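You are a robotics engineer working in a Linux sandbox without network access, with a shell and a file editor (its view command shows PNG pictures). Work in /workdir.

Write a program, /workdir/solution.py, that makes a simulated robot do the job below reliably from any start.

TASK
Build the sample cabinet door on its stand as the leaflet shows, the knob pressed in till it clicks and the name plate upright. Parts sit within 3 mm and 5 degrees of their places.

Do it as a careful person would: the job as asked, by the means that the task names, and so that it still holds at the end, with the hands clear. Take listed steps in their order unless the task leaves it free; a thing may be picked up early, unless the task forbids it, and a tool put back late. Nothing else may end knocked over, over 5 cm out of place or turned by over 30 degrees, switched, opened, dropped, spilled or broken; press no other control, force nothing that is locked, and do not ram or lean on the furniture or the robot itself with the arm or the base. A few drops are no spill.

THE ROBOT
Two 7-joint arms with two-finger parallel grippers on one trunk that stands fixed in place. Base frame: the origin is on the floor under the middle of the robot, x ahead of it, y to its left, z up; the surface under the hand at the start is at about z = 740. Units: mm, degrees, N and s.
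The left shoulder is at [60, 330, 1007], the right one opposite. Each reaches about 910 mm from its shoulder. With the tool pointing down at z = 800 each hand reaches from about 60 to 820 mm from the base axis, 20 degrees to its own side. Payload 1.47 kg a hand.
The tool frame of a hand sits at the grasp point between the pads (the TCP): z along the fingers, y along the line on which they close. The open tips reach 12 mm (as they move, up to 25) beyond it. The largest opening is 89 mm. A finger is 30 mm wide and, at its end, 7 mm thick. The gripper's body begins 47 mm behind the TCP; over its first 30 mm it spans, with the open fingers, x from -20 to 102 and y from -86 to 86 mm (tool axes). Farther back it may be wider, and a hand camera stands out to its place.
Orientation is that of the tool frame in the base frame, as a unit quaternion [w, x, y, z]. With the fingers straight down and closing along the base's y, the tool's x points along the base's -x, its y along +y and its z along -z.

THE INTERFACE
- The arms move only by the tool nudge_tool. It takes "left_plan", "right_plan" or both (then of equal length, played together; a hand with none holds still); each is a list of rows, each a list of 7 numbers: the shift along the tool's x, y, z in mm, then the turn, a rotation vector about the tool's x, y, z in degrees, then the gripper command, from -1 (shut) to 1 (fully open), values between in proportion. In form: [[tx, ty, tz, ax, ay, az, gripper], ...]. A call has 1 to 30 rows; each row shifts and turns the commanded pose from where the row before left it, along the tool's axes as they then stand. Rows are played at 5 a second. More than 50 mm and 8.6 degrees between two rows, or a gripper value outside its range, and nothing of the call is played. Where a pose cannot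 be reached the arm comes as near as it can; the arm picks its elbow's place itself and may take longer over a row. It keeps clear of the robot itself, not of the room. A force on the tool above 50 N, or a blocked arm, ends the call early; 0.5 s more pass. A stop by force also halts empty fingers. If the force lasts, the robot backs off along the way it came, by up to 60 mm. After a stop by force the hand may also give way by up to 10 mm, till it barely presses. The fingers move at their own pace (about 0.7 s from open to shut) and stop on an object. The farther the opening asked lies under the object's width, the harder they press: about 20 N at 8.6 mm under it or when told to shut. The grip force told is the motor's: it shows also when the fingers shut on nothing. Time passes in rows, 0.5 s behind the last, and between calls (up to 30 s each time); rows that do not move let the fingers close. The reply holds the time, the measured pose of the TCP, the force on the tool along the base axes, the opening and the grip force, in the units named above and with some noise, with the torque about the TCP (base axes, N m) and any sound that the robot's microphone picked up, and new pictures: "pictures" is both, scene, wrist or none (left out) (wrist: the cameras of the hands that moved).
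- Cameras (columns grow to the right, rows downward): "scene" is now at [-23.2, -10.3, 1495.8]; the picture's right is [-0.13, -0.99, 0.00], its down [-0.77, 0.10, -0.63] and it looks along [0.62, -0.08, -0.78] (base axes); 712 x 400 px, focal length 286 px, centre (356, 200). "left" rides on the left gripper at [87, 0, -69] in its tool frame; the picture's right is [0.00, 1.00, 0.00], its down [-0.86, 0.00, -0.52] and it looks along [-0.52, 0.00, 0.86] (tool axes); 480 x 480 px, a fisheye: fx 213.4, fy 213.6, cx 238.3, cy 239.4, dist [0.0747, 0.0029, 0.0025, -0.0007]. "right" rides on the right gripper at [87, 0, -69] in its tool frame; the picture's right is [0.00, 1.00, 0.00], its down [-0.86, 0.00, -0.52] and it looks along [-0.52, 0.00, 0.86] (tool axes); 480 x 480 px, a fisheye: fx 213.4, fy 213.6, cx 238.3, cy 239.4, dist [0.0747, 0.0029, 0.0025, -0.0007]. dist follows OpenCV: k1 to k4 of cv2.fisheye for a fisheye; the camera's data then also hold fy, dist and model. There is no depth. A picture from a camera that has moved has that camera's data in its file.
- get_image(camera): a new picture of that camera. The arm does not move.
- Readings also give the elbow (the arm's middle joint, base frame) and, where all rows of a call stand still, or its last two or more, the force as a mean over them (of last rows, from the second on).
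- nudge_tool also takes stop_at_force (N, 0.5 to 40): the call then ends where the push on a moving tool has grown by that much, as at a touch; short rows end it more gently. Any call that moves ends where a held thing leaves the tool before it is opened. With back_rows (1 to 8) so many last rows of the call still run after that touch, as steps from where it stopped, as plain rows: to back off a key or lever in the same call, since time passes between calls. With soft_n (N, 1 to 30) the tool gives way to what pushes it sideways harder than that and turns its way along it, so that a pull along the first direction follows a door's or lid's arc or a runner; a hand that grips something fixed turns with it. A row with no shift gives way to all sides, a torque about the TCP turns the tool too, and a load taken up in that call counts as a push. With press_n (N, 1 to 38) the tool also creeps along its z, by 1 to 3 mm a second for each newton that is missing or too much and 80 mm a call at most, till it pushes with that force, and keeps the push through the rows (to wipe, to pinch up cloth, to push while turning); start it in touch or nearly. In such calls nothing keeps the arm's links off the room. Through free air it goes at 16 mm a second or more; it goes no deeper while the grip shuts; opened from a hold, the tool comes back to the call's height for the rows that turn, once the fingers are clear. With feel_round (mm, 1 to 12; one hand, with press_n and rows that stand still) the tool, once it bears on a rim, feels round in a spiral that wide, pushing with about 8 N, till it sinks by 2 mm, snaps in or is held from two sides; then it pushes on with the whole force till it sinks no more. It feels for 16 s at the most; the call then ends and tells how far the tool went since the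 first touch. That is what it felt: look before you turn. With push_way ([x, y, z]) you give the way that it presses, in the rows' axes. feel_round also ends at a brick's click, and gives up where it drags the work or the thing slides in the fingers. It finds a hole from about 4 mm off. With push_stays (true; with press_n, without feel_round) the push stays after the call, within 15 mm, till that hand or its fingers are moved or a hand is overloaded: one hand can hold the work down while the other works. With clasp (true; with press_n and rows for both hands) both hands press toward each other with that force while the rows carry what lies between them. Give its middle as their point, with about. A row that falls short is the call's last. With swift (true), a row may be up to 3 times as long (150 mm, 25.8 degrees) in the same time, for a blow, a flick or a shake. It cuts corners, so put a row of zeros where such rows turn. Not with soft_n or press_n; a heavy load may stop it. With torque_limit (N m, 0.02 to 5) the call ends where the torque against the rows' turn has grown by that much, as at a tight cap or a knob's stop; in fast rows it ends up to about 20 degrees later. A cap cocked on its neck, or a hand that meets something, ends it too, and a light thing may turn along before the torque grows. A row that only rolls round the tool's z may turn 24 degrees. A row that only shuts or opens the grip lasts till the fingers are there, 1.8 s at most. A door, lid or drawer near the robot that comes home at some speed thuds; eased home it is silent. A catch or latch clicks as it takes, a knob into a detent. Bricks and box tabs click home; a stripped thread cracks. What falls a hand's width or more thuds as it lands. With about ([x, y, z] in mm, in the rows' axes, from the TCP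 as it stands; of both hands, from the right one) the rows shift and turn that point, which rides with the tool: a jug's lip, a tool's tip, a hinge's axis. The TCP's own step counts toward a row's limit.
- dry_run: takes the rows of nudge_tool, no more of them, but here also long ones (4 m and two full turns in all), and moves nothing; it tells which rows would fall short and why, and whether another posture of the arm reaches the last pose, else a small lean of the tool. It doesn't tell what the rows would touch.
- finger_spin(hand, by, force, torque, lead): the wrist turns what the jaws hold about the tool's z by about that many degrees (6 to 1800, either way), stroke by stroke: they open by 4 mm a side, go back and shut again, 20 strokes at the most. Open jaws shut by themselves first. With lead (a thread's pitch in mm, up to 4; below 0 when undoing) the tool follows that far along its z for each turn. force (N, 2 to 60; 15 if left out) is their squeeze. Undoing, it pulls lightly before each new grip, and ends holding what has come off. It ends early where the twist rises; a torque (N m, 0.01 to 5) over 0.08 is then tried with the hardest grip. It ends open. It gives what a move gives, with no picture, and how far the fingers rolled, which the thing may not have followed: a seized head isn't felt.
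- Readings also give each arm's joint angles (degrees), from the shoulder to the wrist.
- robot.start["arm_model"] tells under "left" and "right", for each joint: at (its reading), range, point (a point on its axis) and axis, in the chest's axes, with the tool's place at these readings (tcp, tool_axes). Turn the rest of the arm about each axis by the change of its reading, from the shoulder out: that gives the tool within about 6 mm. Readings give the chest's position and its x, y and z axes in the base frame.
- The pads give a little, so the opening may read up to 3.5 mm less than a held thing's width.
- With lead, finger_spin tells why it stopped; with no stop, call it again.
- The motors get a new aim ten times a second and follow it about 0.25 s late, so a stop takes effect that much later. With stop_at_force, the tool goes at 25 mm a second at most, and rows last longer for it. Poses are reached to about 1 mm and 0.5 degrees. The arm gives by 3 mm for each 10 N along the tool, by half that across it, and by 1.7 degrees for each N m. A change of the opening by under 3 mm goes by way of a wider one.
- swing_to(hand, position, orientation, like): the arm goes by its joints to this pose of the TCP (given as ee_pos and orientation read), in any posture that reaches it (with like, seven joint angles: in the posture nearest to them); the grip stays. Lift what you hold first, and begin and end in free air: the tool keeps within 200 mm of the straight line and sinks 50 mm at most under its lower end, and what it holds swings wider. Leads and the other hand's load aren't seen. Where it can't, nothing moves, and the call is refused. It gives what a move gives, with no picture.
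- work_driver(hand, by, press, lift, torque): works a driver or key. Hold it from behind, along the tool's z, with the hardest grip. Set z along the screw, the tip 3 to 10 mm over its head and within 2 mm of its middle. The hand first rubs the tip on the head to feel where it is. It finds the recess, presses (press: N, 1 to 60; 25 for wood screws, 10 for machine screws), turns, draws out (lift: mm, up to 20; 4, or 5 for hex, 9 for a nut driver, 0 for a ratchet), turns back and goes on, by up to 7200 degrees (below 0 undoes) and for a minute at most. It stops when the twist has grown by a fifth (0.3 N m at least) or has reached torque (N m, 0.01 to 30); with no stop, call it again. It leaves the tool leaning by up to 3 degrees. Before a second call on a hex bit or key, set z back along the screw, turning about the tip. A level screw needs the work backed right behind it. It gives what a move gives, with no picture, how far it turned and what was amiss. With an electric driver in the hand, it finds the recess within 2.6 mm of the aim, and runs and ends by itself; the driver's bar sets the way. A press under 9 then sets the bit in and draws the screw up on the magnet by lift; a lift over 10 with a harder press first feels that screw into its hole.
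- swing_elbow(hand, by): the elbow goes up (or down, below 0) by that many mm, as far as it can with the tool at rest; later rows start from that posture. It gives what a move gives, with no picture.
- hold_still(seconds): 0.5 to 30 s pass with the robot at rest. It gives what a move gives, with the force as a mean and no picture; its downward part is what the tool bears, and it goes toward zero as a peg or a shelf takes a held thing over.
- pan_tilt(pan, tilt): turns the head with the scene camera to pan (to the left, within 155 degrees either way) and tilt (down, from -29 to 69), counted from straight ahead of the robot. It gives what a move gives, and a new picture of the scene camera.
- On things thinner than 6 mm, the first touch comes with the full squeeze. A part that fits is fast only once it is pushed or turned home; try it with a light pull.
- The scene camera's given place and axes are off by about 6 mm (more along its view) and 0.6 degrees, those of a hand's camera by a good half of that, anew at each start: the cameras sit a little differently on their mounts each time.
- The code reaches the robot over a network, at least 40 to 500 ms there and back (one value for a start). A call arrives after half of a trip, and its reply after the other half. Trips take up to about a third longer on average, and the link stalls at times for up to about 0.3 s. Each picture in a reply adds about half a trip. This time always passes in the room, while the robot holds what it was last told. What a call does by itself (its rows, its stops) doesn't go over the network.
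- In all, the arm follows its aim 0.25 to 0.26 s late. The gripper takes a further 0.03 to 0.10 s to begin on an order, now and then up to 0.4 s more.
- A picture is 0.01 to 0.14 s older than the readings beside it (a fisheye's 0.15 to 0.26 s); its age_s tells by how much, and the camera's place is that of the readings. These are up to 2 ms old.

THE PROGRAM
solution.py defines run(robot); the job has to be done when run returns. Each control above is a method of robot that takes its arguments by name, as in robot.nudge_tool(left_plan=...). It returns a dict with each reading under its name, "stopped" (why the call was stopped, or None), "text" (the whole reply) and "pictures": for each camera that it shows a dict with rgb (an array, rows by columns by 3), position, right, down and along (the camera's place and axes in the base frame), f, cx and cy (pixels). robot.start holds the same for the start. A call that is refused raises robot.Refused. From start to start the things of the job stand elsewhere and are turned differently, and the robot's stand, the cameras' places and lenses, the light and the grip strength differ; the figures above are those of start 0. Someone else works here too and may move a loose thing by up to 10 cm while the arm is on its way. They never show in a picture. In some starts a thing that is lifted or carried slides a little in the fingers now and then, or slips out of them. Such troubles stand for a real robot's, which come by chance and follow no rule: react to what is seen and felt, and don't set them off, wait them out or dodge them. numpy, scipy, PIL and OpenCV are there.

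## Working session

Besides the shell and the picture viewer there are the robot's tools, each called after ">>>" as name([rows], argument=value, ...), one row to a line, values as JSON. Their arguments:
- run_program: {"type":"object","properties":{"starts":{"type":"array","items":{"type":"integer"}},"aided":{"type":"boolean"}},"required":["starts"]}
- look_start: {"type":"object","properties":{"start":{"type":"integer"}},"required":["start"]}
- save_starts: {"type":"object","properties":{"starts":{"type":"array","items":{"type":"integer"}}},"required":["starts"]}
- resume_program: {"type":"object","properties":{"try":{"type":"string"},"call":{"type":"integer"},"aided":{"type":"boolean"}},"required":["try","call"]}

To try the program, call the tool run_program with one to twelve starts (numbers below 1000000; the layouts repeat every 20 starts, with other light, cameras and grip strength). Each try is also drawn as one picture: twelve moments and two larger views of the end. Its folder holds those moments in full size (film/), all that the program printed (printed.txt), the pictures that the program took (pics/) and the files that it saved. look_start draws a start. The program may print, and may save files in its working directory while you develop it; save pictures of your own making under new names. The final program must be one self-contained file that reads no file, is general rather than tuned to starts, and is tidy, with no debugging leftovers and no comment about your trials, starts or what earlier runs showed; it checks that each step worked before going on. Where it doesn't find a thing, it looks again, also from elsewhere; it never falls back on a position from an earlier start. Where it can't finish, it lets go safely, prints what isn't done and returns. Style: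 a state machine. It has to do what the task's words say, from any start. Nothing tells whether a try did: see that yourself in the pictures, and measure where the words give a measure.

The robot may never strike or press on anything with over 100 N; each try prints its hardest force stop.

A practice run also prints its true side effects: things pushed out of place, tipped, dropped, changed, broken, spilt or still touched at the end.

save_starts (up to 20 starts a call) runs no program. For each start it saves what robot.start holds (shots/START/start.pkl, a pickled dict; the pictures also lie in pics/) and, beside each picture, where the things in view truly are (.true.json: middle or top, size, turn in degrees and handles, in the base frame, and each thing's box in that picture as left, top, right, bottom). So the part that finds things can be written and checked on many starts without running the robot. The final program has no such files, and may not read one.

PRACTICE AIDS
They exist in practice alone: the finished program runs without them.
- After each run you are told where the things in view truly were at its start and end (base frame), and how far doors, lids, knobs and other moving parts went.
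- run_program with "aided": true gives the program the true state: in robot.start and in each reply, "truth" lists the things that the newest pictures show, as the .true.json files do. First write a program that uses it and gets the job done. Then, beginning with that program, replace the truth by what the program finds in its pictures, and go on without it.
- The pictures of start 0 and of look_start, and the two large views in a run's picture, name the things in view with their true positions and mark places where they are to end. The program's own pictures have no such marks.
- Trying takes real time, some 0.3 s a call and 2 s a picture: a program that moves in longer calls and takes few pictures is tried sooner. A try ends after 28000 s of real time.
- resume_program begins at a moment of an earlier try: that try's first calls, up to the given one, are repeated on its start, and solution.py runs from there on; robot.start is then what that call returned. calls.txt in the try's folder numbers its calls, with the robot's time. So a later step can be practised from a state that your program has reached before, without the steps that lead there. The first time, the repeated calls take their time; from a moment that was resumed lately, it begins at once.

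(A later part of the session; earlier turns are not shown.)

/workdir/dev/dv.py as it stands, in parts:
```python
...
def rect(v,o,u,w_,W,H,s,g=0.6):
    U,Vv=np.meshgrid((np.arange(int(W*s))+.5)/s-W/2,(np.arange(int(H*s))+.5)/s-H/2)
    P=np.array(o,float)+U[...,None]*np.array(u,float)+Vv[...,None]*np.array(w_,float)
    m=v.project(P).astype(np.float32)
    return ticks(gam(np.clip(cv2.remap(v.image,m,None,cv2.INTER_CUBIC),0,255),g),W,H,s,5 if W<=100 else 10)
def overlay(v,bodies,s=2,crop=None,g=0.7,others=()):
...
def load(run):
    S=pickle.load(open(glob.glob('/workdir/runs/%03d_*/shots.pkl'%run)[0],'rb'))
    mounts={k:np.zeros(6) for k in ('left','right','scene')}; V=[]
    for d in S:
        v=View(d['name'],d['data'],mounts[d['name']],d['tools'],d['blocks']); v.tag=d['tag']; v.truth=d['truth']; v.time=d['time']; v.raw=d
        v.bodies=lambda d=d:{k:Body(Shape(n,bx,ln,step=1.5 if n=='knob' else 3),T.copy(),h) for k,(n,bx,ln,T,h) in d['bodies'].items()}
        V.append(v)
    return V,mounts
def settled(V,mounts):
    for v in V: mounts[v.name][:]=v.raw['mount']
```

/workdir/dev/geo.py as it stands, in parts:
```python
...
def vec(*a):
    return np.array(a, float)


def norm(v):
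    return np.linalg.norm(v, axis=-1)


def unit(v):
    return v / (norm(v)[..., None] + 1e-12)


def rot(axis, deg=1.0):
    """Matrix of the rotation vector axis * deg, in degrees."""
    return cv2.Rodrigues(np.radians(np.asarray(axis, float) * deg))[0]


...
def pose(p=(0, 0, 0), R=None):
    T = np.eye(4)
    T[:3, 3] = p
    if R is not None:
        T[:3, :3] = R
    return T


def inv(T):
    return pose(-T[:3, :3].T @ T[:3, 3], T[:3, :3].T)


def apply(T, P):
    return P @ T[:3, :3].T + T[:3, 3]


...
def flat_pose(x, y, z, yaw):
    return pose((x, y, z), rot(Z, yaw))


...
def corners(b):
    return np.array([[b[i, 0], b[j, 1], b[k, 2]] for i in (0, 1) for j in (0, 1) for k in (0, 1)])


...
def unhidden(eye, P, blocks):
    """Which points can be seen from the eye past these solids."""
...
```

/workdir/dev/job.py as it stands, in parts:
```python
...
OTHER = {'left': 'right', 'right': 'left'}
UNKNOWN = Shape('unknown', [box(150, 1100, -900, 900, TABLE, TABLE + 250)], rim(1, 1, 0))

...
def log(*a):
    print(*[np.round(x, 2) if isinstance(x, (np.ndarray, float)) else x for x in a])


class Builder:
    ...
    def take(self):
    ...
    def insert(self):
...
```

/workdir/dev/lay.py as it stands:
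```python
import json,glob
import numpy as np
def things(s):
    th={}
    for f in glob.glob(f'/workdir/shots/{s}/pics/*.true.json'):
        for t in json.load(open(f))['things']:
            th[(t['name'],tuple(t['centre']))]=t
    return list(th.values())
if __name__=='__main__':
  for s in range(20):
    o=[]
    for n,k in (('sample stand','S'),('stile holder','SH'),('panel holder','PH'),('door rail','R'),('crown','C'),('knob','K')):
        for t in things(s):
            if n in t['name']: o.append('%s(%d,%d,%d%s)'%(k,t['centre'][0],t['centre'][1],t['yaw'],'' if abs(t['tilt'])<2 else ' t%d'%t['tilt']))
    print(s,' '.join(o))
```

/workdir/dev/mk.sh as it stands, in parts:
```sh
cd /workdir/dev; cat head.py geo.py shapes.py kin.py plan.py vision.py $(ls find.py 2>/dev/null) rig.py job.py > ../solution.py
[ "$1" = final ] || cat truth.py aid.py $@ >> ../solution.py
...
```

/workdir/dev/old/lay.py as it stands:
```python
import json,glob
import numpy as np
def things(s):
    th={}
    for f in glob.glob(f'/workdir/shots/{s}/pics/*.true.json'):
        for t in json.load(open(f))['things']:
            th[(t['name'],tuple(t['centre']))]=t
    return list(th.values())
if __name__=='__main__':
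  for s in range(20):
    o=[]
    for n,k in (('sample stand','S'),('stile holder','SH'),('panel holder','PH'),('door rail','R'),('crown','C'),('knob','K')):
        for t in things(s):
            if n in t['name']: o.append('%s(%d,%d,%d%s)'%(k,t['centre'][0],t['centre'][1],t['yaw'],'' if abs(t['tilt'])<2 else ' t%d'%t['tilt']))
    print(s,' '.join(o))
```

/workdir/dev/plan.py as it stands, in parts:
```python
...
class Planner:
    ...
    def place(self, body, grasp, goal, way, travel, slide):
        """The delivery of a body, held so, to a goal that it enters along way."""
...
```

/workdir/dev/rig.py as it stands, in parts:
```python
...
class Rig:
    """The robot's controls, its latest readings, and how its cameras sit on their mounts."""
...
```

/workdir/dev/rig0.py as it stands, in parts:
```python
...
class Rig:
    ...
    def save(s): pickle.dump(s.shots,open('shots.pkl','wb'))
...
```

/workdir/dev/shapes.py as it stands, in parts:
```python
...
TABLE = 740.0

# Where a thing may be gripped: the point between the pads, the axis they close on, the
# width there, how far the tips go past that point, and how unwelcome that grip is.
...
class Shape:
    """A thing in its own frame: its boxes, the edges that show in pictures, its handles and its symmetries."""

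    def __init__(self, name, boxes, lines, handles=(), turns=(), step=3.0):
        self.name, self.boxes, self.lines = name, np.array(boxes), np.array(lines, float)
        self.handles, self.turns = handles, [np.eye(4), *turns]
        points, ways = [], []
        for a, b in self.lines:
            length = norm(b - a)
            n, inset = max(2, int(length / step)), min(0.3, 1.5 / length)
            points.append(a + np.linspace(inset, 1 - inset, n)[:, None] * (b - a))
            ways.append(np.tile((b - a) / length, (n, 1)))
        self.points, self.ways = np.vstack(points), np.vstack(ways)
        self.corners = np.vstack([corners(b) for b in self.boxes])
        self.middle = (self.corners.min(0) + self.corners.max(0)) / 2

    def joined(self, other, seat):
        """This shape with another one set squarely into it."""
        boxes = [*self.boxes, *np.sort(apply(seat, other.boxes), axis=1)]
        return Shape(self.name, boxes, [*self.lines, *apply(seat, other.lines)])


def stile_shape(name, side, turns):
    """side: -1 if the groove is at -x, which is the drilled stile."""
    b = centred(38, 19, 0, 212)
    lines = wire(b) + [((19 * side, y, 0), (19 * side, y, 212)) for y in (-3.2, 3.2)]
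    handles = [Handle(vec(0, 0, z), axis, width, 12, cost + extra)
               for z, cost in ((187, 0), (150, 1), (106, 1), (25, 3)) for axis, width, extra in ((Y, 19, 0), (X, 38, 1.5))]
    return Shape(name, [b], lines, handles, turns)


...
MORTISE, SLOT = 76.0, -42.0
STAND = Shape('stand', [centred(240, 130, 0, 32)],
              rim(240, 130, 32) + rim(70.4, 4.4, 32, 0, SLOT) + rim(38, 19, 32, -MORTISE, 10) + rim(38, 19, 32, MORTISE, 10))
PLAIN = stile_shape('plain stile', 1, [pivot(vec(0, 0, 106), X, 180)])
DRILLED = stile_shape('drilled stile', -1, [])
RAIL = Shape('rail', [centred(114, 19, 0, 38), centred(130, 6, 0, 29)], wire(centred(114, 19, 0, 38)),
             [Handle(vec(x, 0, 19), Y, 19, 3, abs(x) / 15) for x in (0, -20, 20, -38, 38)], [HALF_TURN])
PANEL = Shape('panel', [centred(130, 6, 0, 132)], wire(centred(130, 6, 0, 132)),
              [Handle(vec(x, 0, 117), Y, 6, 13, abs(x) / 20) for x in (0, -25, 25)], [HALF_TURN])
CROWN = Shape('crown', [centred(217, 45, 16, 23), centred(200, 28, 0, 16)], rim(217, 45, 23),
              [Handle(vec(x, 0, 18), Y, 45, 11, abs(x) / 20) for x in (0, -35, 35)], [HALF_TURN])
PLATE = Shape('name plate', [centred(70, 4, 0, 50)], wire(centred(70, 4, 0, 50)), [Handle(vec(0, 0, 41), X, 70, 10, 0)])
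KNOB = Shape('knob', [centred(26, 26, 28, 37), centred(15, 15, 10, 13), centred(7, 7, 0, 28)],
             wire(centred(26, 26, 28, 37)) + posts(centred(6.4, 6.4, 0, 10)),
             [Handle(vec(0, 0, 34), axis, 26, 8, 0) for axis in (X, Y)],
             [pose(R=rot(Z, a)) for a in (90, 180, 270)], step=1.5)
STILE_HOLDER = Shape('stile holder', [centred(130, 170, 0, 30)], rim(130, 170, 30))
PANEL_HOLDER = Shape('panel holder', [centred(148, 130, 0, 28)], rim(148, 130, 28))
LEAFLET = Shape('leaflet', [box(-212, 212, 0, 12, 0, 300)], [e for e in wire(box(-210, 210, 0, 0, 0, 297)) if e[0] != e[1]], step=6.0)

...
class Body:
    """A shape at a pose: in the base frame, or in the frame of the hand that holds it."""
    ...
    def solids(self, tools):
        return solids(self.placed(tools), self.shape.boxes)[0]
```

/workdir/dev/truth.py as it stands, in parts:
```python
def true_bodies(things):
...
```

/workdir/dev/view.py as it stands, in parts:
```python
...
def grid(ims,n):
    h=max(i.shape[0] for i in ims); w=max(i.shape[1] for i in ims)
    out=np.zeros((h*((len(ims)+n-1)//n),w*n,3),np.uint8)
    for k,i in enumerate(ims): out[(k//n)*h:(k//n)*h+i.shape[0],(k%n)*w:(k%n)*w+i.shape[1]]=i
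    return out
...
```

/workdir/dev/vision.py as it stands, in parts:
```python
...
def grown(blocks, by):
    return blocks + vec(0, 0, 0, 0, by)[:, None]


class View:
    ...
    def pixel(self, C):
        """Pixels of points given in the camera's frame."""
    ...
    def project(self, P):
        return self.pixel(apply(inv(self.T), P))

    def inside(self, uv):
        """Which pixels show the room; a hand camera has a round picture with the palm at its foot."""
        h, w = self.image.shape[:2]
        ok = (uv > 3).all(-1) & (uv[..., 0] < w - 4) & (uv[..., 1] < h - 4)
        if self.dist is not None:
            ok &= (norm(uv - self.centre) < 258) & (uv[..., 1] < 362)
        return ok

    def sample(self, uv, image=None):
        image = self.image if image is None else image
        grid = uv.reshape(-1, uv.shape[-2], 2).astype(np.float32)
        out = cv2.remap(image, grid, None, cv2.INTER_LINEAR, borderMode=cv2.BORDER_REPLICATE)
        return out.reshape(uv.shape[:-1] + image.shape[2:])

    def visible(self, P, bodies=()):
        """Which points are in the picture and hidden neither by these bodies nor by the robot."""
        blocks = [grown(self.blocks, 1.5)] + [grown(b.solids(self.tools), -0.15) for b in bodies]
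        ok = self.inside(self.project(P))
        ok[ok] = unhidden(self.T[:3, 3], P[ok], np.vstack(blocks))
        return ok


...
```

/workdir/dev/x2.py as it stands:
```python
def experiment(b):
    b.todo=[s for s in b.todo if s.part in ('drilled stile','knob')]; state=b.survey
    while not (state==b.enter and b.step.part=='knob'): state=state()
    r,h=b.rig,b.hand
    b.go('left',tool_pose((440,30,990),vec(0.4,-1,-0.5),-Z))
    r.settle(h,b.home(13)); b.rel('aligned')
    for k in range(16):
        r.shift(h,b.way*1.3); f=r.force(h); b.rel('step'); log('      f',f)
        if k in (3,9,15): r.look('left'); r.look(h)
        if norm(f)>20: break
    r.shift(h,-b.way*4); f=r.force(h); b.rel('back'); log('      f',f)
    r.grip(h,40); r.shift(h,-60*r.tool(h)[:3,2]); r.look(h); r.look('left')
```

>>> run_program(starts=[11], aided=true)

```text
start 11: the program ran to its end; ended at 157 s after 110 calls; force stops 0; side effects: sd knob is still touched; picture: runs/016_start11/film.png
truly, at the start (base frame, mm): sample stand middle [538.0, -181.0, 756.0], turned -91.0 degrees; plain stile middle [653.0, -2.0, 854.0], turned -89.0 degrees; drilled stile middle [599.0, 63.0, 854.0], turned -89.0 degrees; door rail middle [419.0, -10.0, 759.0], turned 3.0 degrees; door rail middle [418.0, -116.0, 759.0], turned -89.0 degrees; door panel middle [566.0, -411.0, 814.0], turned -90.0 degrees; crown moulding middle [328.0, -193.0, 751.0], turned -87.0 degrees; name plate middle [491.0, -410.0, 773.0], turned -90.0 degrees; square knob middle [467.0, 134.0, 750.0], turned 37.0 degrees; amber strip middle [471.0, 202.0, 746.0], turned -83.0 degrees; slate strip middle [526.0, 187.0, 746.0], turned -87.0 degrees; panel holder middle [531.0, -410.0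, 754.0], turned -90.0 degrees; stile holder middle [595.0, 30.0, 755.0], turned -89.0 degrees; pearl strip middle [626.0, 187.0, 746.0], turned -88.0 degrees; black strip middle [541.0, 327.0, 746.0], turned -88.0 degrees
truly, at the end (base frame, mm): sample stand middle [538.0, -181.0, 756.0], turned -91.0 degrees; plain stile middle [653.0, -2.0, 854.0], turned -89.0 degrees; drilled stile middle [547.0, -257.0, 856.0], turned -91.0 degrees; door rail middle [419.0, -10.0, 759.0], turned 3.0 degrees; door rail middle [418.0, -116.0, 759.0], turned -89.0 degrees; door panel middle [566.0, -411.0, 814.0], turned -90.0 degrees; crown moulding middle [328.0, -193.0, 751.0], turned -87.0 degrees; name plate middle [491.0, -410.0, 773.0], turned -90.0 degrees; square knob middle [465.0, 133.0, 750.0], turned 31.0 degrees; amber strip middle [471.0, 202.0, 746.0], turned -83.0 degrees; slate strip middle [526.0, 187.0, 746.0], turned -87.0 degrees; stile holder middle [595.0, 30.0, 755.0], turned -89.0 degrees; pearl strip middle [626.0, 187.0, 746.0], turned -88.0 degrees; black strip middle [541.0, 327.0, 746.0], turned -88.0 degrees; square stone tile middle [691.0, 187.0, 746.0], turned -96.0 degrees; copper strip middle [601.0, 327.0, 746.0], turned -89.0 degrees
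mounts [ 2.76 -1.62 -0.03 -0.14  0.11 -0.23] [-0.68 -4.51 -5.06 -0.34  0.31 -0.03] [-2.56  0.4  -0.99  0.33 -0.14  0.76] [0.85 0.89 0.9  0.82 0.72 0.84 0.78 0.68 0.74]
== drilled stile right 19 5.31 lean 30.0 30.0 t 90.4
  seen [ 0.27 -0.54  0.  ] 0.19 0.89 116.14
  held [-1.03  0.04  0.45] [-0.05 -0.2   0.09] 0.9
  held [ 0.05 -0.06 -0.52] [-0.13  0.05  0.06] 0.97 stand [-1.16  0.36] -0.1 0.86 186.71
  held [-0.08  0.21 -0.12] [0.13 0.02 0.02] 0.97 stand [ 0.31 -0.16] 0.02 0.73 185.52
   aligned [ 0.56 -0.03 25.31] [-0.23  0.02 -0.08] [0.5, -0.2, -0.5] 127.6
   entered [-0.27 -0.17 12.  ] [-0.16 -0.05 -0.1 ] [0.4, -0.1, -0.5] 130.0
   on [-0.27 -0.07  0.6 ] [-0.16 -0.05 -0.1 ] [0.1, -1.2, -1.4] 131.4
   pressed [-0.3   1.27  0.62] [-0.18  0.12 -0.18] [-1.6, -0.6, 8.5] 133.0
    f [-1.47 -0.77  9.58]
    f [-0.59 -0.59  5.89]
   sits [ 1.15  0.11 -0.07] [-0.02  0.21  0.11] 0.93 116.8
== knob right 26 6.9 lean 2.0 15.0 t 141.0
  seen [-2.11 -1.74  0.  ] 0.37 0.17 70.51
TROUBLE missed
```

```bash
cd /workdir; python3 - <<'E'
import sys; sys.path.insert(0,'/workdir/dev')
from dv import *
V,m=load(16); settled(V,m)
v=V[-1]; B=v.bodies(); k=B['knob']; print(k.T, v.truth[0].keys(), [t for t in v.truth if 'knob' in t['name']])
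a=overlay(v,[k],5,400,0.5); b=rect(v,(467,134,753),-Y,-X,80,80,5,0.5)
V2,m2=load(14); settled(V2,m2); c=[rect(w,(485,180,753),-Y,-X,80,80,5,0.5) for w in V2[1:2]]
save('/workdir/v.png',grid([a,b]+c,3))
E
```

```text
[[  0.8   -0.18   0.58 456.35]
 [  0.6    0.23  -0.76 148.13]
 [  0.     0.96   0.29 744.59]
 [  0.     0.     0.     1.  ]] dict_keys(['name', 'centre', 'size', 'yaw', 'tilt', 'foot_top_z']) [{'name': 'square knob', 'centre': [467.0, 134.0, 750.0], 'size': [26.0, 26.0, 37.0], 'yaw': 37.0, 'tilt': 73, 'foot_top_z': [732.0, 768.0]}]
```

View /workdir/v.png

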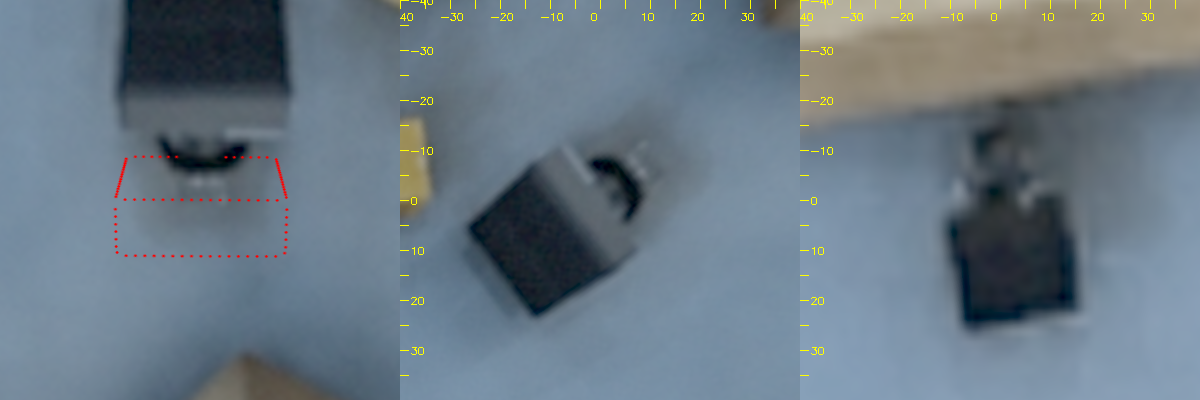

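```bash
cd /workdir
python3 - <<'E'
import sys; sys.path.insert(0,'/workdir/dev')
from dv import *
V,m=load(16); settled(V,m)
B=V[-1].bodies(); L=Body(LEAFLET,flat_pose(825,-223,740,-99)@pose((0,-80,0),rot(X,-27)))
top=overlay(V[0],[L],2)[0:600,200:1400]
save('/workdir/v.png',np.vstack([top,grid([cv2.resize(overlay(V[i],[L],1),(300,300),interpolation=cv2.INTER_AREA) for i in (1,2,4,5)],4)]))
E
```

```text
(no output)
```

View /workdir/v.png

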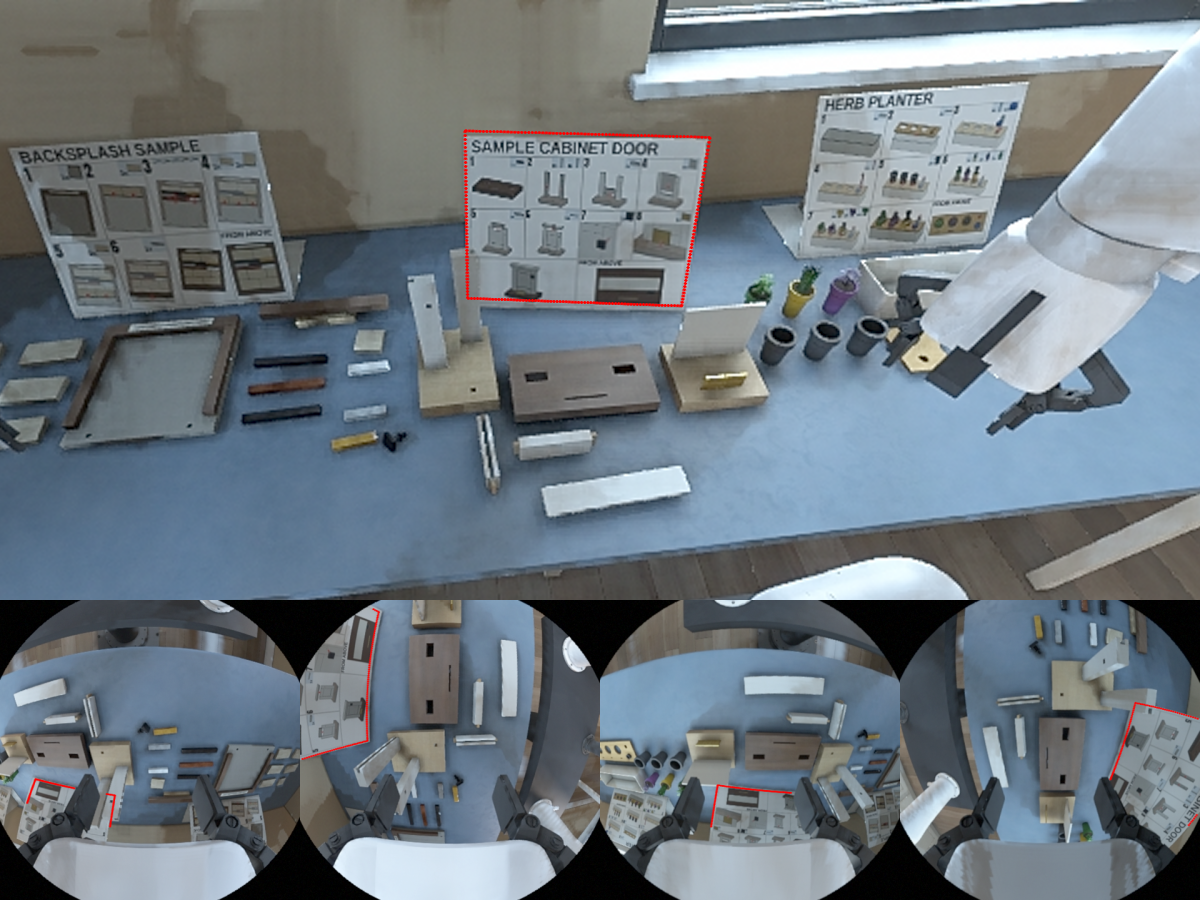

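```bash
cd /workdir/dev; python3 - <<'E'
s=open('shapes.py').read()
s=s.replace('''    def __init__(self, name, boxes, lines, handles=(), turns=(), step=3.0):''','''    def __init__(self, name, boxes, lines, handles=(), turns=(), step=3.0):''')
s=s.replace('''    def joined(self''','''    def resting(self, R):
        """The pose, turned by R, in which the shape rests on the table with its middle over the origin."""
        x, y, _ = R @ self.middle
        return pose((-x, -y, TABLE - (self.corners @ R[2]).min()), R)

    def joined(self''')
open('shapes.py','w').write(s)
E
cat > find.py <<'E'
# ---------------------------------------------------------------- finding things

BINS = 12


def open_sight(view, bodies):
    """A mask of the pixels that show neither the robot nor these bodies."""
    h, w = view.image.shape[:2]
    mask = view.inside(np.dstack(np.meshgrid(np.arange(w), np.arange(h))).astype(float)).astype(np.uint8)
    lattice = np.array(np.meshgrid(*[np.linspace(-1, 1, 5)] * 3)).reshape(3, -1).T
    for s in np.vstack([grown(view.blocks, 2.0)] + [b.solids(view.tools) for b in bodies]):
        C = apply(inv(view.T), s[0] + (lattice * s[4]) @ s[1:4])
        C = C[C[:, 2] > 0.2 * norm(C)]
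        if len(C) > 2:
            cv2.fillConvexPoly(mask, cv2.convexHull(view.pixel(C).round().astype(np.int32)), 0)
    return mask


class TopView:
    """Pictures laid onto level planes over a patch of the table, to search them for outlines."""

    def __init__(self, views, x, y, cell, hidden=(), blur=0):
        self.views, self.cell, self.blur = views, cell, blur
        self.xs, self.ys = np.arange(*x, cell), np.arange(*y, cell)
        self.masks = [open_sight(v, hidden) for v in views]
        self.layers = {}

    def pictures(self, z):
        """Each view's picture of the plane at height z, and how much it counts at each place."""
        half = vec(-0.25, 0.25) * self.cell
        P = np.dstack(np.meshgrid((self.xs[:, None] + half).ravel(), (self.ys[:, None] + half).ravel(), z, indexing='ij'))
        size = len(self.ys), len(self.xs)
        for view, mask in zip(self.views, self.masks):
            C = apply(inv(view.T), P)
            uv = view.pixel(C)
            sharp = (view.T[2, 3] - z) / norm(C[::2, ::2]) ** 2
            shown = cv2.erode(view.sample(uv, mask) * (C[..., 2] > 0), np.ones((7, 7), np.uint8))[::2, ::2]
            yield cv2.resize(view.sample(uv), size, interpolation=cv2.INTER_AREA), (shown * np.maximum(sharp, 0) * 500).astype(np.float32)

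    def edges(self, z):
        """How plainly an edge runs through each place at height z, for each direction and for any."""
        z = round(z / 4) * 4
        if z not in self.layers:
            total, count = np.zeros((BINS + 1, len(self.xs), len(self.ys)), np.float32), 0.02
            for picture, weight in self.pictures(z):
                gx, gy = (cv2.Sobel(picture, -1, *order) / 4 for order in ((0, 1), (1, 0)))
                xx, yy, xy = (gx * gx).sum(2), (gy * gy).sum(2), (gx * gy).sum(2)
                contrast = np.sqrt(xx + yy) / (norm(cv2.blur(picture, (3, 3))) + 40)
                strength = np.clip((contrast - 0.04) / 0.14, 0, 1)
                for k in range(BINS + 1):
                    a = 2 * np.pi * k / BINS
                    match = (float(np.cos(a)) * (yy - xx) - float(np.sin(a)) * 2 * xy) / (xx + yy + 1e-6)
                    layer = strength * np.clip((match - 0.55) / 0.3, 0, 1) if k < BINS else strength
                    total[k] += cv2.dilate(layer, np.ones((2 * self.blur + 1,) * 2, np.uint8)) * weight
                count = count + weight
            self.layers[z] = total / count, count > 0.05
        return self.layers[z]

    def scores(self, lines):
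        """How well these lines match at each place; a line that is missing counts for most."""
        shape = len(self.xs), len(self.ys)
        total, count, least = np.zeros(shape, np.float32), np.zeros(shape, np.float32), np.ones(shape, np.float32)
        for P in lines:
            way = P[-1] - P[0]
            k = BINS if abs(way[2]) > 0.4 * norm(way) else round(np.arctan2(way[1], way[0]) / np.pi * BINS) % BINS
            found, shown = np.zeros(shape, np.float32), np.zeros(shape, np.float32)
            for x, y, z in P:
                layer, seen = self.edges(z)
                steps = round(x / self.cell), round(y / self.cell)
                to = tuple(slice(max(0, -s), max(0, n - s)) for s, n in zip(steps, shape))
                of = tuple(slice(max(0, s), max(0, n + s)) for s, n in zip(steps, shape))
                found[to] += layer[k][of]
                shown[to] += seen[of]
            total += found + 0.4 * (len(P) - shown)
            count += len(P)
            least = np.minimum(least, (found + 0.5 * (len(P) - shown)) / len(P))
        return 0.7 * total / count + 0.3 * least

    def search(self, shape, rest, yaws, n=3):
        """The n best places of a shape that rests so, turned by one of these angles, as (score, pose)."""
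        lines = upper_lines(shape, rest, 2.5 * self.cell)
        best, turn = 0, 0
        for yaw in yaws:
            score = self.scores([P @ rot(Z, yaw).T for P in lines])
            best, turn = np.maximum(best, score), np.where(score > best, yaw, turn)
        return [(best[i, j], flat_pose(self.xs[i], self.ys[j], 0, turn[i, j]) @ rest) for i, j in self.peaks(best, n)]

    def peaks(self, score, n):
        smooth = score + 0.1 * cv2.blur(score, (5, 5))
        i, j = np.nonzero(smooth == ndimage.maximum_filter(smooth, 7))
        order = np.argsort(-smooth[i, j])[:n]
        return zip(i[order], j[order])


def upper_lines(shape, rest, spacing):
    """Rows of points along the edges that show from above."""
    lines, blocks = [], grown(solids(rest, shape.boxes)[0], 0.4)
    for a, b in apply(rest, shape.lines):
        n = int(np.clip(norm(b - a) / spacing, 3, 10))
        P = a + ((np.arange(n) + 0.5) / n)[:, None] * (b - a)
        P = P[unhidden(Z * 1e5, P + Z * 2, blocks)]
        if len(P) > 1 and abs(unit(b - a)[2]) < 0.93:
            lines.append(P)
    return lines


def yaw_range(shape, cell, low, high):
    """Angles in steps that move a shape's corners by about a cell and a half."""
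    radius = norm(shape.corners - shape.middle).max()
    return np.linspace(low, high, int((high - low) / min(15, np.degrees(1.5 * cell / radius))) + 2)


E
cat > t4.py <<'E'
from dv import *
def truth_of(V):
    T={}
    for v in V[:7]:
        for t in v.truth: T[t['name'],t['tilt']>90 and 'rail' in t['name']]=t
    return true_bodies(T.values())
def show(name,c,B):
    o=[]
    for s,T in c:
        m=apply(T,B[name].shape.middle); d=min(norm((m-apply(B[k].T,B[k].shape.middle))[:2]) for k in B if B[k].shape is B[name].shape)
        o.append('%.2f%s'%(s,'*%.0f'%d if d<15 else '(%d,%d)'%tuple(m[:2])))
    return name+': '+' '.join(o)
if __name__=='__main__':
  for run in map(int,sys.argv[1:]):
    V,m=load(run); B=truth_of(V); S=V[:7]; t=time.time()
    top=TopView(S,(150,1000),(-720,480),4,blur=1)
    for n,lo,hi in (('stand',0,180),('stile holder',0,180),('panel holder',0,180),('leaflet',-125,-55)):
        if n not in B: continue
        sh=B[n].shape; print(run,show(n,top.search(sh,sh.resting(rot(X,-27 if n=='leaflet' else 0)),yaw_range(sh,4,lo,hi),4),B),round(time.time()-t,1))
    settled(V,m); top=TopView(S,(150,850),(-620,400),2.5)
    for n in ('stand','stile holder','panel holder','crown','lower rail'):
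        sh=B[n].shape; print(run,' fine',show(n,top.search(sh,sh.resting(np.eye(3)),yaw_range(sh,2.5,0,180),4),B),round(time.time()-t,1))
E
OMP_NUM_THREADS=1 python3 t4.py 11 14 16
```

```text
11 stand: 0.52(602,-696) 0.52(506,-688) 0.50(582,-700) 0.50(518,-80) 2.8
11 stile holder: 0.85(486,-292) 0.75*5 0.69(434,-284) 0.61(838,-260) 4.0
11 panel holder: 0.89*3 0.74(450,-304) 0.73(510,168) 0.69(482,-276) 4.6
11 leaflet: 0.85*11 0.85(494,-160) 0.84(498,4) 0.84(494,-124) 12.7
11  fine stand: 0.37(520,-82) 0.35(845,-620) 0.35(842,382) 0.34(847,397) 20.2
11  fine stile holder: 0.69(490,-290) 0.63*2 0.47(492,-310) 0.43(842,-285) 22.9
11  fine panel holder: 0.80*1 0.49(512,165) 0.43(455,-302) 0.43(442,-302) 24.6
11  fine crown: 0.88*4 0.47(507,342) 0.45(170,-562) 0.45(587,335) 27.3
11  fine lower rail: 0.66*1 0.55(690,365) 0.55*0 0.54(722,-225) 29.1
14 stand: 0.51(962,-660) 0.51(534,-692) 0.49(546,-636) 0.48(886,-716) 2.7
14 stile holder: 0.73(574,-248) 0.72*1 0.66(542,-676) 0.61(662,436) 4.0
14 panel holder: 0.78(574,-260) 0.68(550,-668) 0.65(574,200) 0.61(674,436) 4.6
14 leaflet: 0.84*13 0.78(610,-360) 0.77(598,-224) 0.75(610,-396) 12.6
14  fine stand: 0.37(845,-612) 0.37(587,-25) 0.36(847,-590) 0.35(847,395) 19.9
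14  fine stile holder: 0.63*1 0.50(595,-250) 0.46(842,-162) 0.46(830,-165) 22.7
14  fine panel holder: 0.61*1 0.48(565,-260) 0.47(585,197) 0.46(820,-165) 24.4
14  fine crown: 0.88*2 0.45(600,-620) 0.44(595,-610) 0.43(555,370) 26.9
14  fine lower rail: 0.75*2 0.56*1 0.50(820,-172) 0.48(845,-185) 28.6
16 stand: 0.51(986,476) 0.51(898,428) 0.49(558,-180) 0.48(922,436) 2.7
16 stile holder: 0.78*5 0.76(530,-400) 0.73(882,396) 0.65(590,328) 3.8
16 panel holder: 0.82*2 0.70(874,392) 0.69(574,28) 0.67(594,316) 4.4
16 leaflet: 0.90(798,-216) 0.82(538,-216) 0.81(518,-260) 0.80(518,-228) 11.3
16  fine stand: 0.37(847,395) 0.36(832,390) 0.36(845,370) 0.35(815,397) 19.0
16  fine stile holder: 0.60*0 0.48(532,-400) 0.43(782,-320) 0.41(840,387) 21.7
16  fine panel holder: 0.71*2 0.48(512,-410) 0.46(582,30) 0.43(777,-317) 23.6
16  fine crown: 0.82*2 0.46(217,377) 0.44(217,397) 0.41(150,390) 26.0
16  fine lower rail: 0.62*2 0.55*3 0.52(722,-307) 0.52(745,-312) 27.9
```

```bash
cd /workdir/dev; cat > t5.py <<'E'
from dv import *
from lay import things
def start_views(s):
    d=pickle.load(open(f'/workdir/shots/{s}/start.pkl','rb'))
    class R: start=d
    r=Rig(R); return [r.view(c,d['pictures'][c]) for c in ('scene','left','right')]
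def lab(c):
    l=np.log(c+6); return np.stack([l.mean(-1),l[...,0]-l[...,2],l[...,1]-(l[...,0]+l[...,2])/2],-1)
if __name__=='__main__':
  out={}
  for s in range(20):
    B=true_bodies(things(s))
    if not B: continue
    for v in start_views(s):
        P=np.dstack(np.meshgrid(np.arange(220,720,10.),np.arange(-550,350,10.),740)).reshape(-1,3); P=P[v.visible(P,B.values())]
        c=lab(v.sample(v.project(P)[None])[0]); t=np.median(c,0); out.setdefault('table',[]).append(t)
        out.setdefault('table lo',[]).append(np.percentile(c,5,0)-t); out.setdefault('table hi',[]).append(np.percentile(c,90,0)-t)
        for n,b in B.items():
            if n in('name plate','panel'): continue
            lo,hi=b.shape.corners.min(0),b.shape.corners.max(0); U=np.random.uniform(0.2,0.8,(200,3)); 
            if n=='leaflet': U[:,1]=-0.1
            else: U[:,2]=1.01 if b.T[2,2]>0 else -0.01
            P=apply(b.T,lo+U*(hi-lo)); P=P[v.visible(P,B.values())]
            if len(P)>80: out.setdefault(n,[]).append(np.median(lab(v.sample(v.project(P)[None])[0]),0)-t)
  for n,a in out.items(): print('%-14s'%n,len(a),*[np.percentile(np.array(a)[:,k],(2,20,50,80,98)) for k in range(3)])
E
python3 t5.py; python3 - <<'E'
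import cv2,numpy as np
ims=[cv2.imread(f'/workdir/shots/{s}/pics/000_scene.png')[90:330,130:600] for s in range(20)]
cv2.imwrite('/workdir/v.png',np.vstack([np.hstack([cv2.resize(i,(313,160),interpolation=cv2.INTER_AREA) for i in ims[k:k+4]]) for k in range(0,20,4)]))
E
```

```text
table          57 [4.26 4.45 4.52 4.61 4.73] [-0.62 -0.57 -0.51 -0.46 -0.4 ] [-0.01  0.    0.02  0.03  0.06]
table lo       57 [-0.89 -0.78 -0.65 -0.58 -0.49] [-0.15 -0.12 -0.1  -0.09 -0.08] [-0.03 -0.02 -0.02 -0.02 -0.01]
table hi       57 [0.17 0.23 0.29 0.37 0.49] [0.17 0.23 0.28 0.33 0.65] [0.01 0.01 0.02 0.02 0.02]
stand          57 [-0.43 -0.33 -0.22 -0.17 -0.01] [0.52 0.55 0.61 0.67 0.75] [-0.05 -0.04 -0.03 -0.03 -0.02]
stile holder   57 [0.05 0.1  0.15 0.2  0.23] [0.65 0.69 0.71 0.74 0.77] [0.03 0.04 0.04 0.04 0.05]
plain stile    35 [-0.39  0.3   0.44  0.52  0.62] [-0.02  0.31  0.33  0.38  0.43] [-0.01 -0.    0.    0.    0.01]
lower rail     53 [-0.09  0.15  0.3   0.5   0.61] [0.23 0.29 0.32 0.36 0.44] [-0.01  0.    0.01  0.01  0.02]
crown          57 [0.43 0.62 0.71 0.78 0.85] [0.28 0.3  0.33 0.37 0.44] [-0.01 -0.    0.    0.01  0.01]
upper rail     57 [-0.17  0.48  0.54  0.59  0.7 ] [0.25 0.34 0.37 0.4  0.44] [-0.01 -0.   -0.    0.    0.01]
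knob           48 [-2.04 -1.73 -1.41 -0.62 -0.14] [-0.11 -0.03  0.03  0.13  0.41] [-0.05 -0.03 -0.01  0.    0.01]
drilled stile  37 [-0.45  0.2   0.39  0.47  0.57] [0.14 0.3  0.35 0.4  0.72] [-0.01 -0.    0.    0.01  0.03]
panel holder   53 [-0.22 -0.15 -0.07  0.01  0.11] [0.68 0.71 0.74 0.77 0.8 ] [0.03 0.04 0.04 0.04 0.05]
leaflet        2 [0.46 0.48 0.52 0.55 0.57] [0.36 0.37 0.38 0.39 0.39] [-0. -0. -0.  0.  0.]
```

View /workdir/v.png

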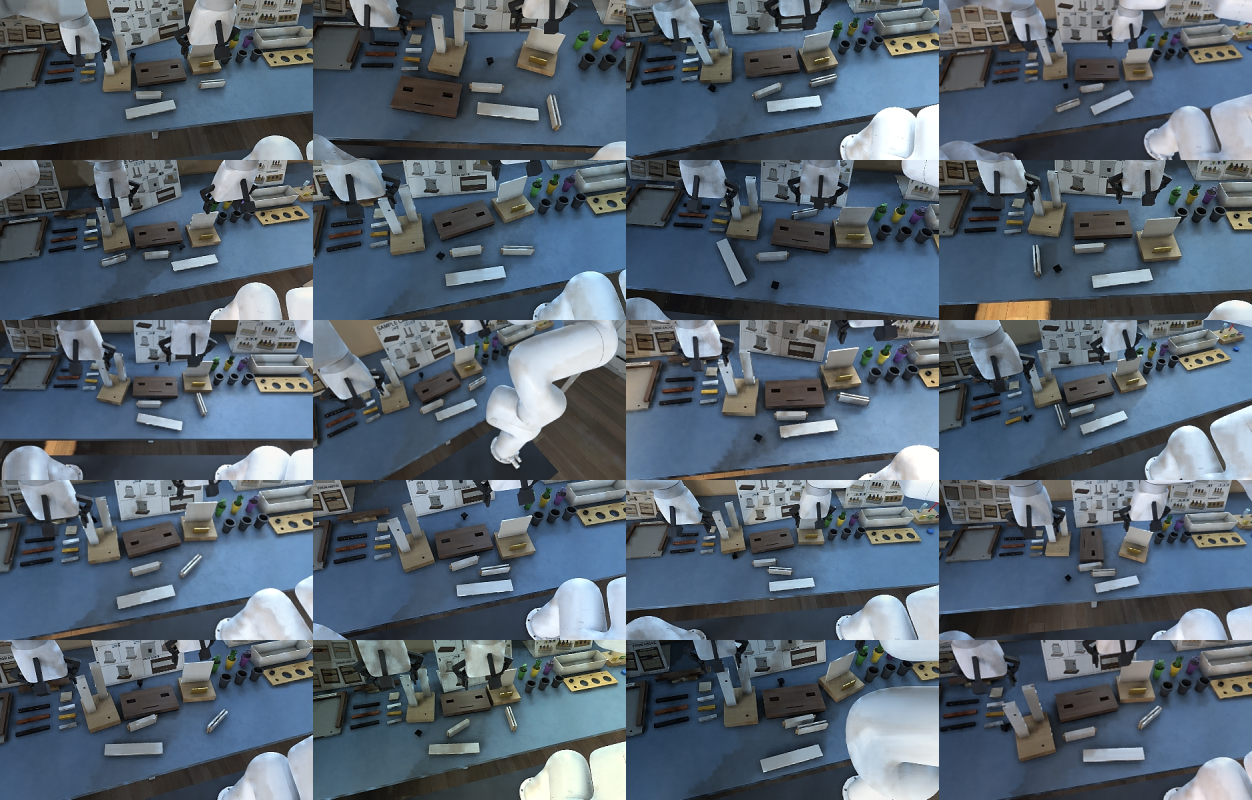

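```bash
cd /workdir/dev; python3 - <<'E'
s=open('shapes.py').read()
s=s.replace('''# Where a thing may be gripped''','''# Colours as logarithms against the table's: brightness, red over blue, green over both. Middles, then spreads.
BROWN, WOOD, PAINT, BLACK, BRASS = range(5)
TONES = np.array([[(-0.25, 0.62, -0.035), (0.35, 0.14, 0.025)], [(0.05, 0.73, 0.04), (0.35, 0.12, 0.02)],
                  [(0.65, 0.36, 0.0), (0.4, 0.11, 0.025)], [(-1.8, 0.15, 0.0), (0.8, 0.4, 0.1)],
                  [(0.0, 1.5, 0.2), (0.8, 0.55, 0.15)]], np.float32)

# Where a thing may be gripped''')
s=s.replace('''its boxes, the edges that show in pictures, its handles and its symmetries."""

    def __init__(self, name, boxes, lines, handles=(), turns=(), step=3.0):
        self.name, self.boxes, self.lines = name, np.array(boxes), np.array(lines, float)
''','''its boxes and their tones, the edges that show, its handles and symmetries."""

    def __init__(self, name, tones, boxes, lines, handles=(), turns=(), step=3.0):
        self.name, self.tones, self.boxes, self.lines = name, tones, np.array(boxes), np.array(lines, float)
''')
s=s.replace("Shape(self.name, boxes, [","Shape(self.name, self.tones + other.tones, boxes, [")
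s=s.replace("Shape(name, [b]","Shape(name, [PAINT], [b]").replace("Shape('stand', ","Shape('stand', [BROWN], ").replace("Shape('rail', ","Shape('rail', [PAINT, WOOD], ")
s=s.replace("Shape('panel', ","Shape('panel', [PAINT], ").replace("Shape('crown', ","Shape('crown', [PAINT] * 2, ").replace("Shape('name plate', ","Shape('name plate', [BRASS], ")
s=s.replace("Shape('knob', ","Shape('knob', [BLACK] * 3, ").replace("holder', [c","holder', [WOOD], [c").replace("Shape('leaflet', ","Shape('leaflet', [PAINT], ")
open('shapes.py','w').write(s)
s=open('job.py').read(); s=s.replace("Shape('unknown', ","Shape('unknown', [PAINT], "); open('job.py','w').write(s)
s=open('dv.py').read(); s=s.replace("Shape(n,bx,ln,step=1.5 if n=='knob' else 3)","reshape_(n,bx,ln)")
s+='''
def reshape_(n,bx,ln):
    for sh in (STAND,PLAIN,DRILLED,RAIL,PANEL,CROWN,PLATE,KNOB,STILE_HOLDER,PANEL_HOLDER,LEAFLET):
        if sh.name==n and (n!='stand' or len(bx)==1): return sh
    return Shape(n,[BROWN]+[PAINT]*(len(bx)-1),bx,ln)
'''
open('dv.py','w').write(s)
s=open('find.py').read()
a=s.index("class TopView"); b=s.index("def yaw_range")
s=s[:a]+'''def tone(picture):
    r, g, b = np.moveaxis(np.log(picture + 6), -1, 0)
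    return np.stack([(r + g + b) / 3, r - b, g - (r + b) / 2], -1)


def table_tone(view):
    """The table's colour in this picture: that of the bluer half of what shows of its middle."""
    P = np.dstack(np.meshgrid(np.arange(220, 740, 8.0), np.arange(-550, 350, 8.0), TABLE)).reshape(-1, 3)
    P = P[view.visible(P)]
    if len(P) < 50:
        return vec(4.5, -0.5, 0.0)
    tones = tone(view.sample(view.project(P)[None])[0])
    return np.median(tones[tones[:, 1] < np.percentile(tones[:, 1], 10) + 0.2], axis=0)


def template(shape, rest, spacing):
    """What shows of a resting shape from above: points on its edges, their ways, points on its faces, their tones."""
    def along(length, fewest, most):
        n = int(np.clip(length / spacing, fewest, most))
        return (np.arange(n) + 0.5) / n

    edges, faces = [], []
    for a, b in apply(rest, shape.lines):
        if abs(unit(b - a)[2]) < 0.93:
            edges += [np.r_[a + t * (b - a), unit(b - a)] for t in along(norm(b - a), 2, 10)]
    for (low, high), colour in zip(shape.boxes, shape.tones):
        for k in np.nonzero(np.abs(rest[2, :3]) > 0.25)[0]:
            shares = [[float(rest[2, k] > 0)] if i == k else 0.1 + 0.8 * along(high[i] - low[i], 1, 5) for i in range(3)]
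            faces += [np.r_[apply(rest, low + t * (high - low)), colour] for t in np.reshape(np.meshgrid(*shares), (3, -1)).T]
    blocks = grown(solids(rest, shape.boxes)[0], 0.4)
    edges, faces = (rows[unhidden(Z * 1e5, rows[:, :3] + Z * 2, blocks)] for rows in map(np.array, (edges, faces)))
    return edges[:, :3], edges[:, 3:], faces[:, :3], faces[:, 3].astype(int)


class TopView:
    """Pictures laid onto level planes over a patch of the table, to search them for shapes."""

    def __init__(self, views, x, y, cell, hidden=(), blur=0):
        self.views, self.cell, self.blur = views, cell, blur
        self.xs, self.ys = np.arange(*x, cell), np.arange(*y, cell)
        self.masks = [open_sight(v, hidden) for v in views]
        self.tables = [table_tone(v).astype(np.float32) for v in views]
        self.layers = {}

    def layer(self, z):
        """At height z: how plainly an edge runs through each place (by direction, then in any), and each tone's match."""
        if z in self.layers:
            return self.layers[z]
        P = np.dstack(np.meshgrid(self.xs, self.ys, z, indexing='ij'))
        count = np.full(P.shape[:2], 0.02, np.float32)
        total = count * np.float32([0.35] * (BINS + 1) + [0.5] * len(TONES))[:, None, None]
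        for view, mask, table in zip(self.views, self.masks, self.tables):
            C = apply(inv(view.T), P)
            uv = cv2.resize(view.pixel(C).astype(np.float32), None, fx=2, fy=2)
            shown = cv2.erode(view.sample(uv, mask), np.ones((7, 7), np.uint8))[::2, ::2] * (C[..., 2] > 0)
            weight = (shown * 500 * max(view.T[2, 3] - z, 0) / (C * C).sum(2)).astype(np.float32)
            picture = tone(cv2.resize(view.sample(uv), P.shape[1::-1], interpolation=cv2.INTER_AREA)) - table
            gx, gy = (cv2.Sobel(picture[..., :2], -1, *order) / 4 for order in ((0, 1), (1, 0)))
            xx, yy, xy = (gx * gx).sum(2), (gy * gy).sum(2), (gx * gy).sum(2)
            strength = np.clip((np.sqrt(xx + yy) - 0.06) / 0.2, 0, 1)
            for k, a in enumerate(np.arange(BINS + 1, dtype=np.float32) * 2 * np.pi / BINS):
                match = (np.cos(a) * (yy - xx) - np.sin(a) * 2 * xy) / (xx + yy + 1e-6)
                edge = strength * np.clip((match - 0.55) / 0.3, 0, 1) if k < BINS else strength * 0.7
                total[k] += cv2.dilate(edge, np.ones((2 * self.blur + 1,) * 2, np.uint8)) * weight
            for k, (middle, spread) in enumerate(TONES):
                total[BINS + 1 + k] += weight / (1 + (np.maximum(np.abs(picture - middle) / spread - 0.7, 0) ** 2).sum(2)) ** 2
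            count += weight
        self.layers[z] = total / count
        return self.layers[z]

    def mean(self, P, channels, i, j):
        """The mean of the layers' channels under the points P, moved to each of the places i, j."""
        total = 0
        for (x, y, z), k in zip(P, channels):
            rows = np.clip(i + round(x / self.cell), 0, len(self.xs) - 1)
            columns = np.clip(j + round(y / self.cell), 0, len(self.ys) - 1)
            total = total + self.layer(4 * round(z / 4))[k].take(rows * len(self.ys) + columns)
        return total / len(P)

    def search(self, shape, rest, yaws, n=3):
        """The n best places of a shape that rests so, turned by one of these angles, as (score, pose)."""
        edges, ways, faces, tones = template(shape, rest, 2.5 * self.cell)
        best, turn = np.zeros((2, len(self.xs), len(self.ys)))
        i, j = np.indices(best.shape).reshape(2, -1)
        near = np.argsort(norm(faces[:, :2]))[:5]
        likely = ndimage.maximum_filter(self.mean(faces[near], BINS + 1 + tones[near], i, j).reshape(best.shape), 3).ravel()
        keep = np.argsort(-likely)[:20000]
        i, j = i[keep], j[keep]
        for yaw in yaws:
            R = rot(Z, yaw)
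            bins = np.round((np.arctan2(ways[:, 1], ways[:, 0]) + np.radians(yaw)) / np.pi * BINS).astype(int) % BINS
            score = self.mean(edges @ R.T, np.where(np.abs(ways[:, 2]) > 0.4, BINS, bins), i, j)
            score *= 0.25 + 0.75 * self.mean(faces @ R.T, BINS + 1 + tones, i, j)
            better = score > best[i, j]
            best[i[better], j[better]], turn[i[better], j[better]] = score[better], yaw
        smooth = best + 0.1 * cv2.blur(best, (5, 5))
        i, j = np.nonzero(smooth == ndimage.maximum_filter(smooth, 7))
        return [(best[i[k], j[k]], flat_pose(self.xs[i[k]], self.ys[j[k]], 0, turn[i[k], j[k]]) @ rest)
                for k in np.argsort(-smooth[i, j])[:n]]


'''+s[b:]
open('find.py','w').write(s)
s=open('t4.py').read()
s=s.replace("('stand',0,180)","('stand',0,360)").replace(",('leaflet',-125,-55))",")").replace("    settled(V,m);","""    if 'leaflet' in B: print(run,show('leaflet',TopView(S[:1],(550,1050),(-900,1100),6,blur=1).search(LEAFLET,LEAFLET.resting(rot(X,-27)),yaw_range(LEAFLET,6,-125,-55),5),B),round(time.time()-t,1))
    print([table_tone(v) for v in V[:30:2]])
    settled(V,m);""").replace("('stand','stile holder','panel holder','crown','lower rail')","('stand','stile holder','panel holder','crown','lower rail','knob')").replace("yaw_range(sh,2.5,0,180)","yaw_range(sh,2.5,0,360 if n=='stand' else 180)")
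open('t4.py','w').write(s)
E
OMP_NUM_THREADS=1 python3 t4.py 11 14 16 | sed 's/array//g'
```

```text
Traceback (most recent call last):
  File "/workdir/dev/t4.py", line 19, in <module>
    sh=B[n].shape; print(run,show(n,top.search(sh,sh.resting(rot(X,-27 if n=='leaflet' else 0)),yaw_range(sh,4,lo,hi),4),B),round(time.time()-t,1))
                                    ~~~~~~~~~~^^^^^^^^^^^^^^^^^^^^^^^^^^^^^^^^^^^^^^^^^^^^^^^^^^^^^^^^^^^^^^^^^^^^^^^^^^
  File "find.py", line 104, in search
    likely = ndimage.maximum_filter(self.mean(faces[near], BINS + 1 + tones[near], i, j).reshape(best.shape), 3).ravel()
                                    ~~~~~~~~~^^^^^^^^^^^^^^^^^^^^^^^^^^^^^^^^^^^^^^^^^^^
  File "find.py", line 95, in mean
    total = total + self.layer(4 * round(z / 4))[k].take(rows * len(self.ys) + columns)
                    ~~~~~~~~~~^^^^^^^^^^^^^^^^^^
  File "find.py", line 74, in layer
    weight = (shown * 500 * max(view.T[2, 3] - z, 0) / (C * C).sum(2)).astype(np.float32)
              ~~~~~~^~~~~
OverflowError: Python integer 500 out of bounds for uint8
```

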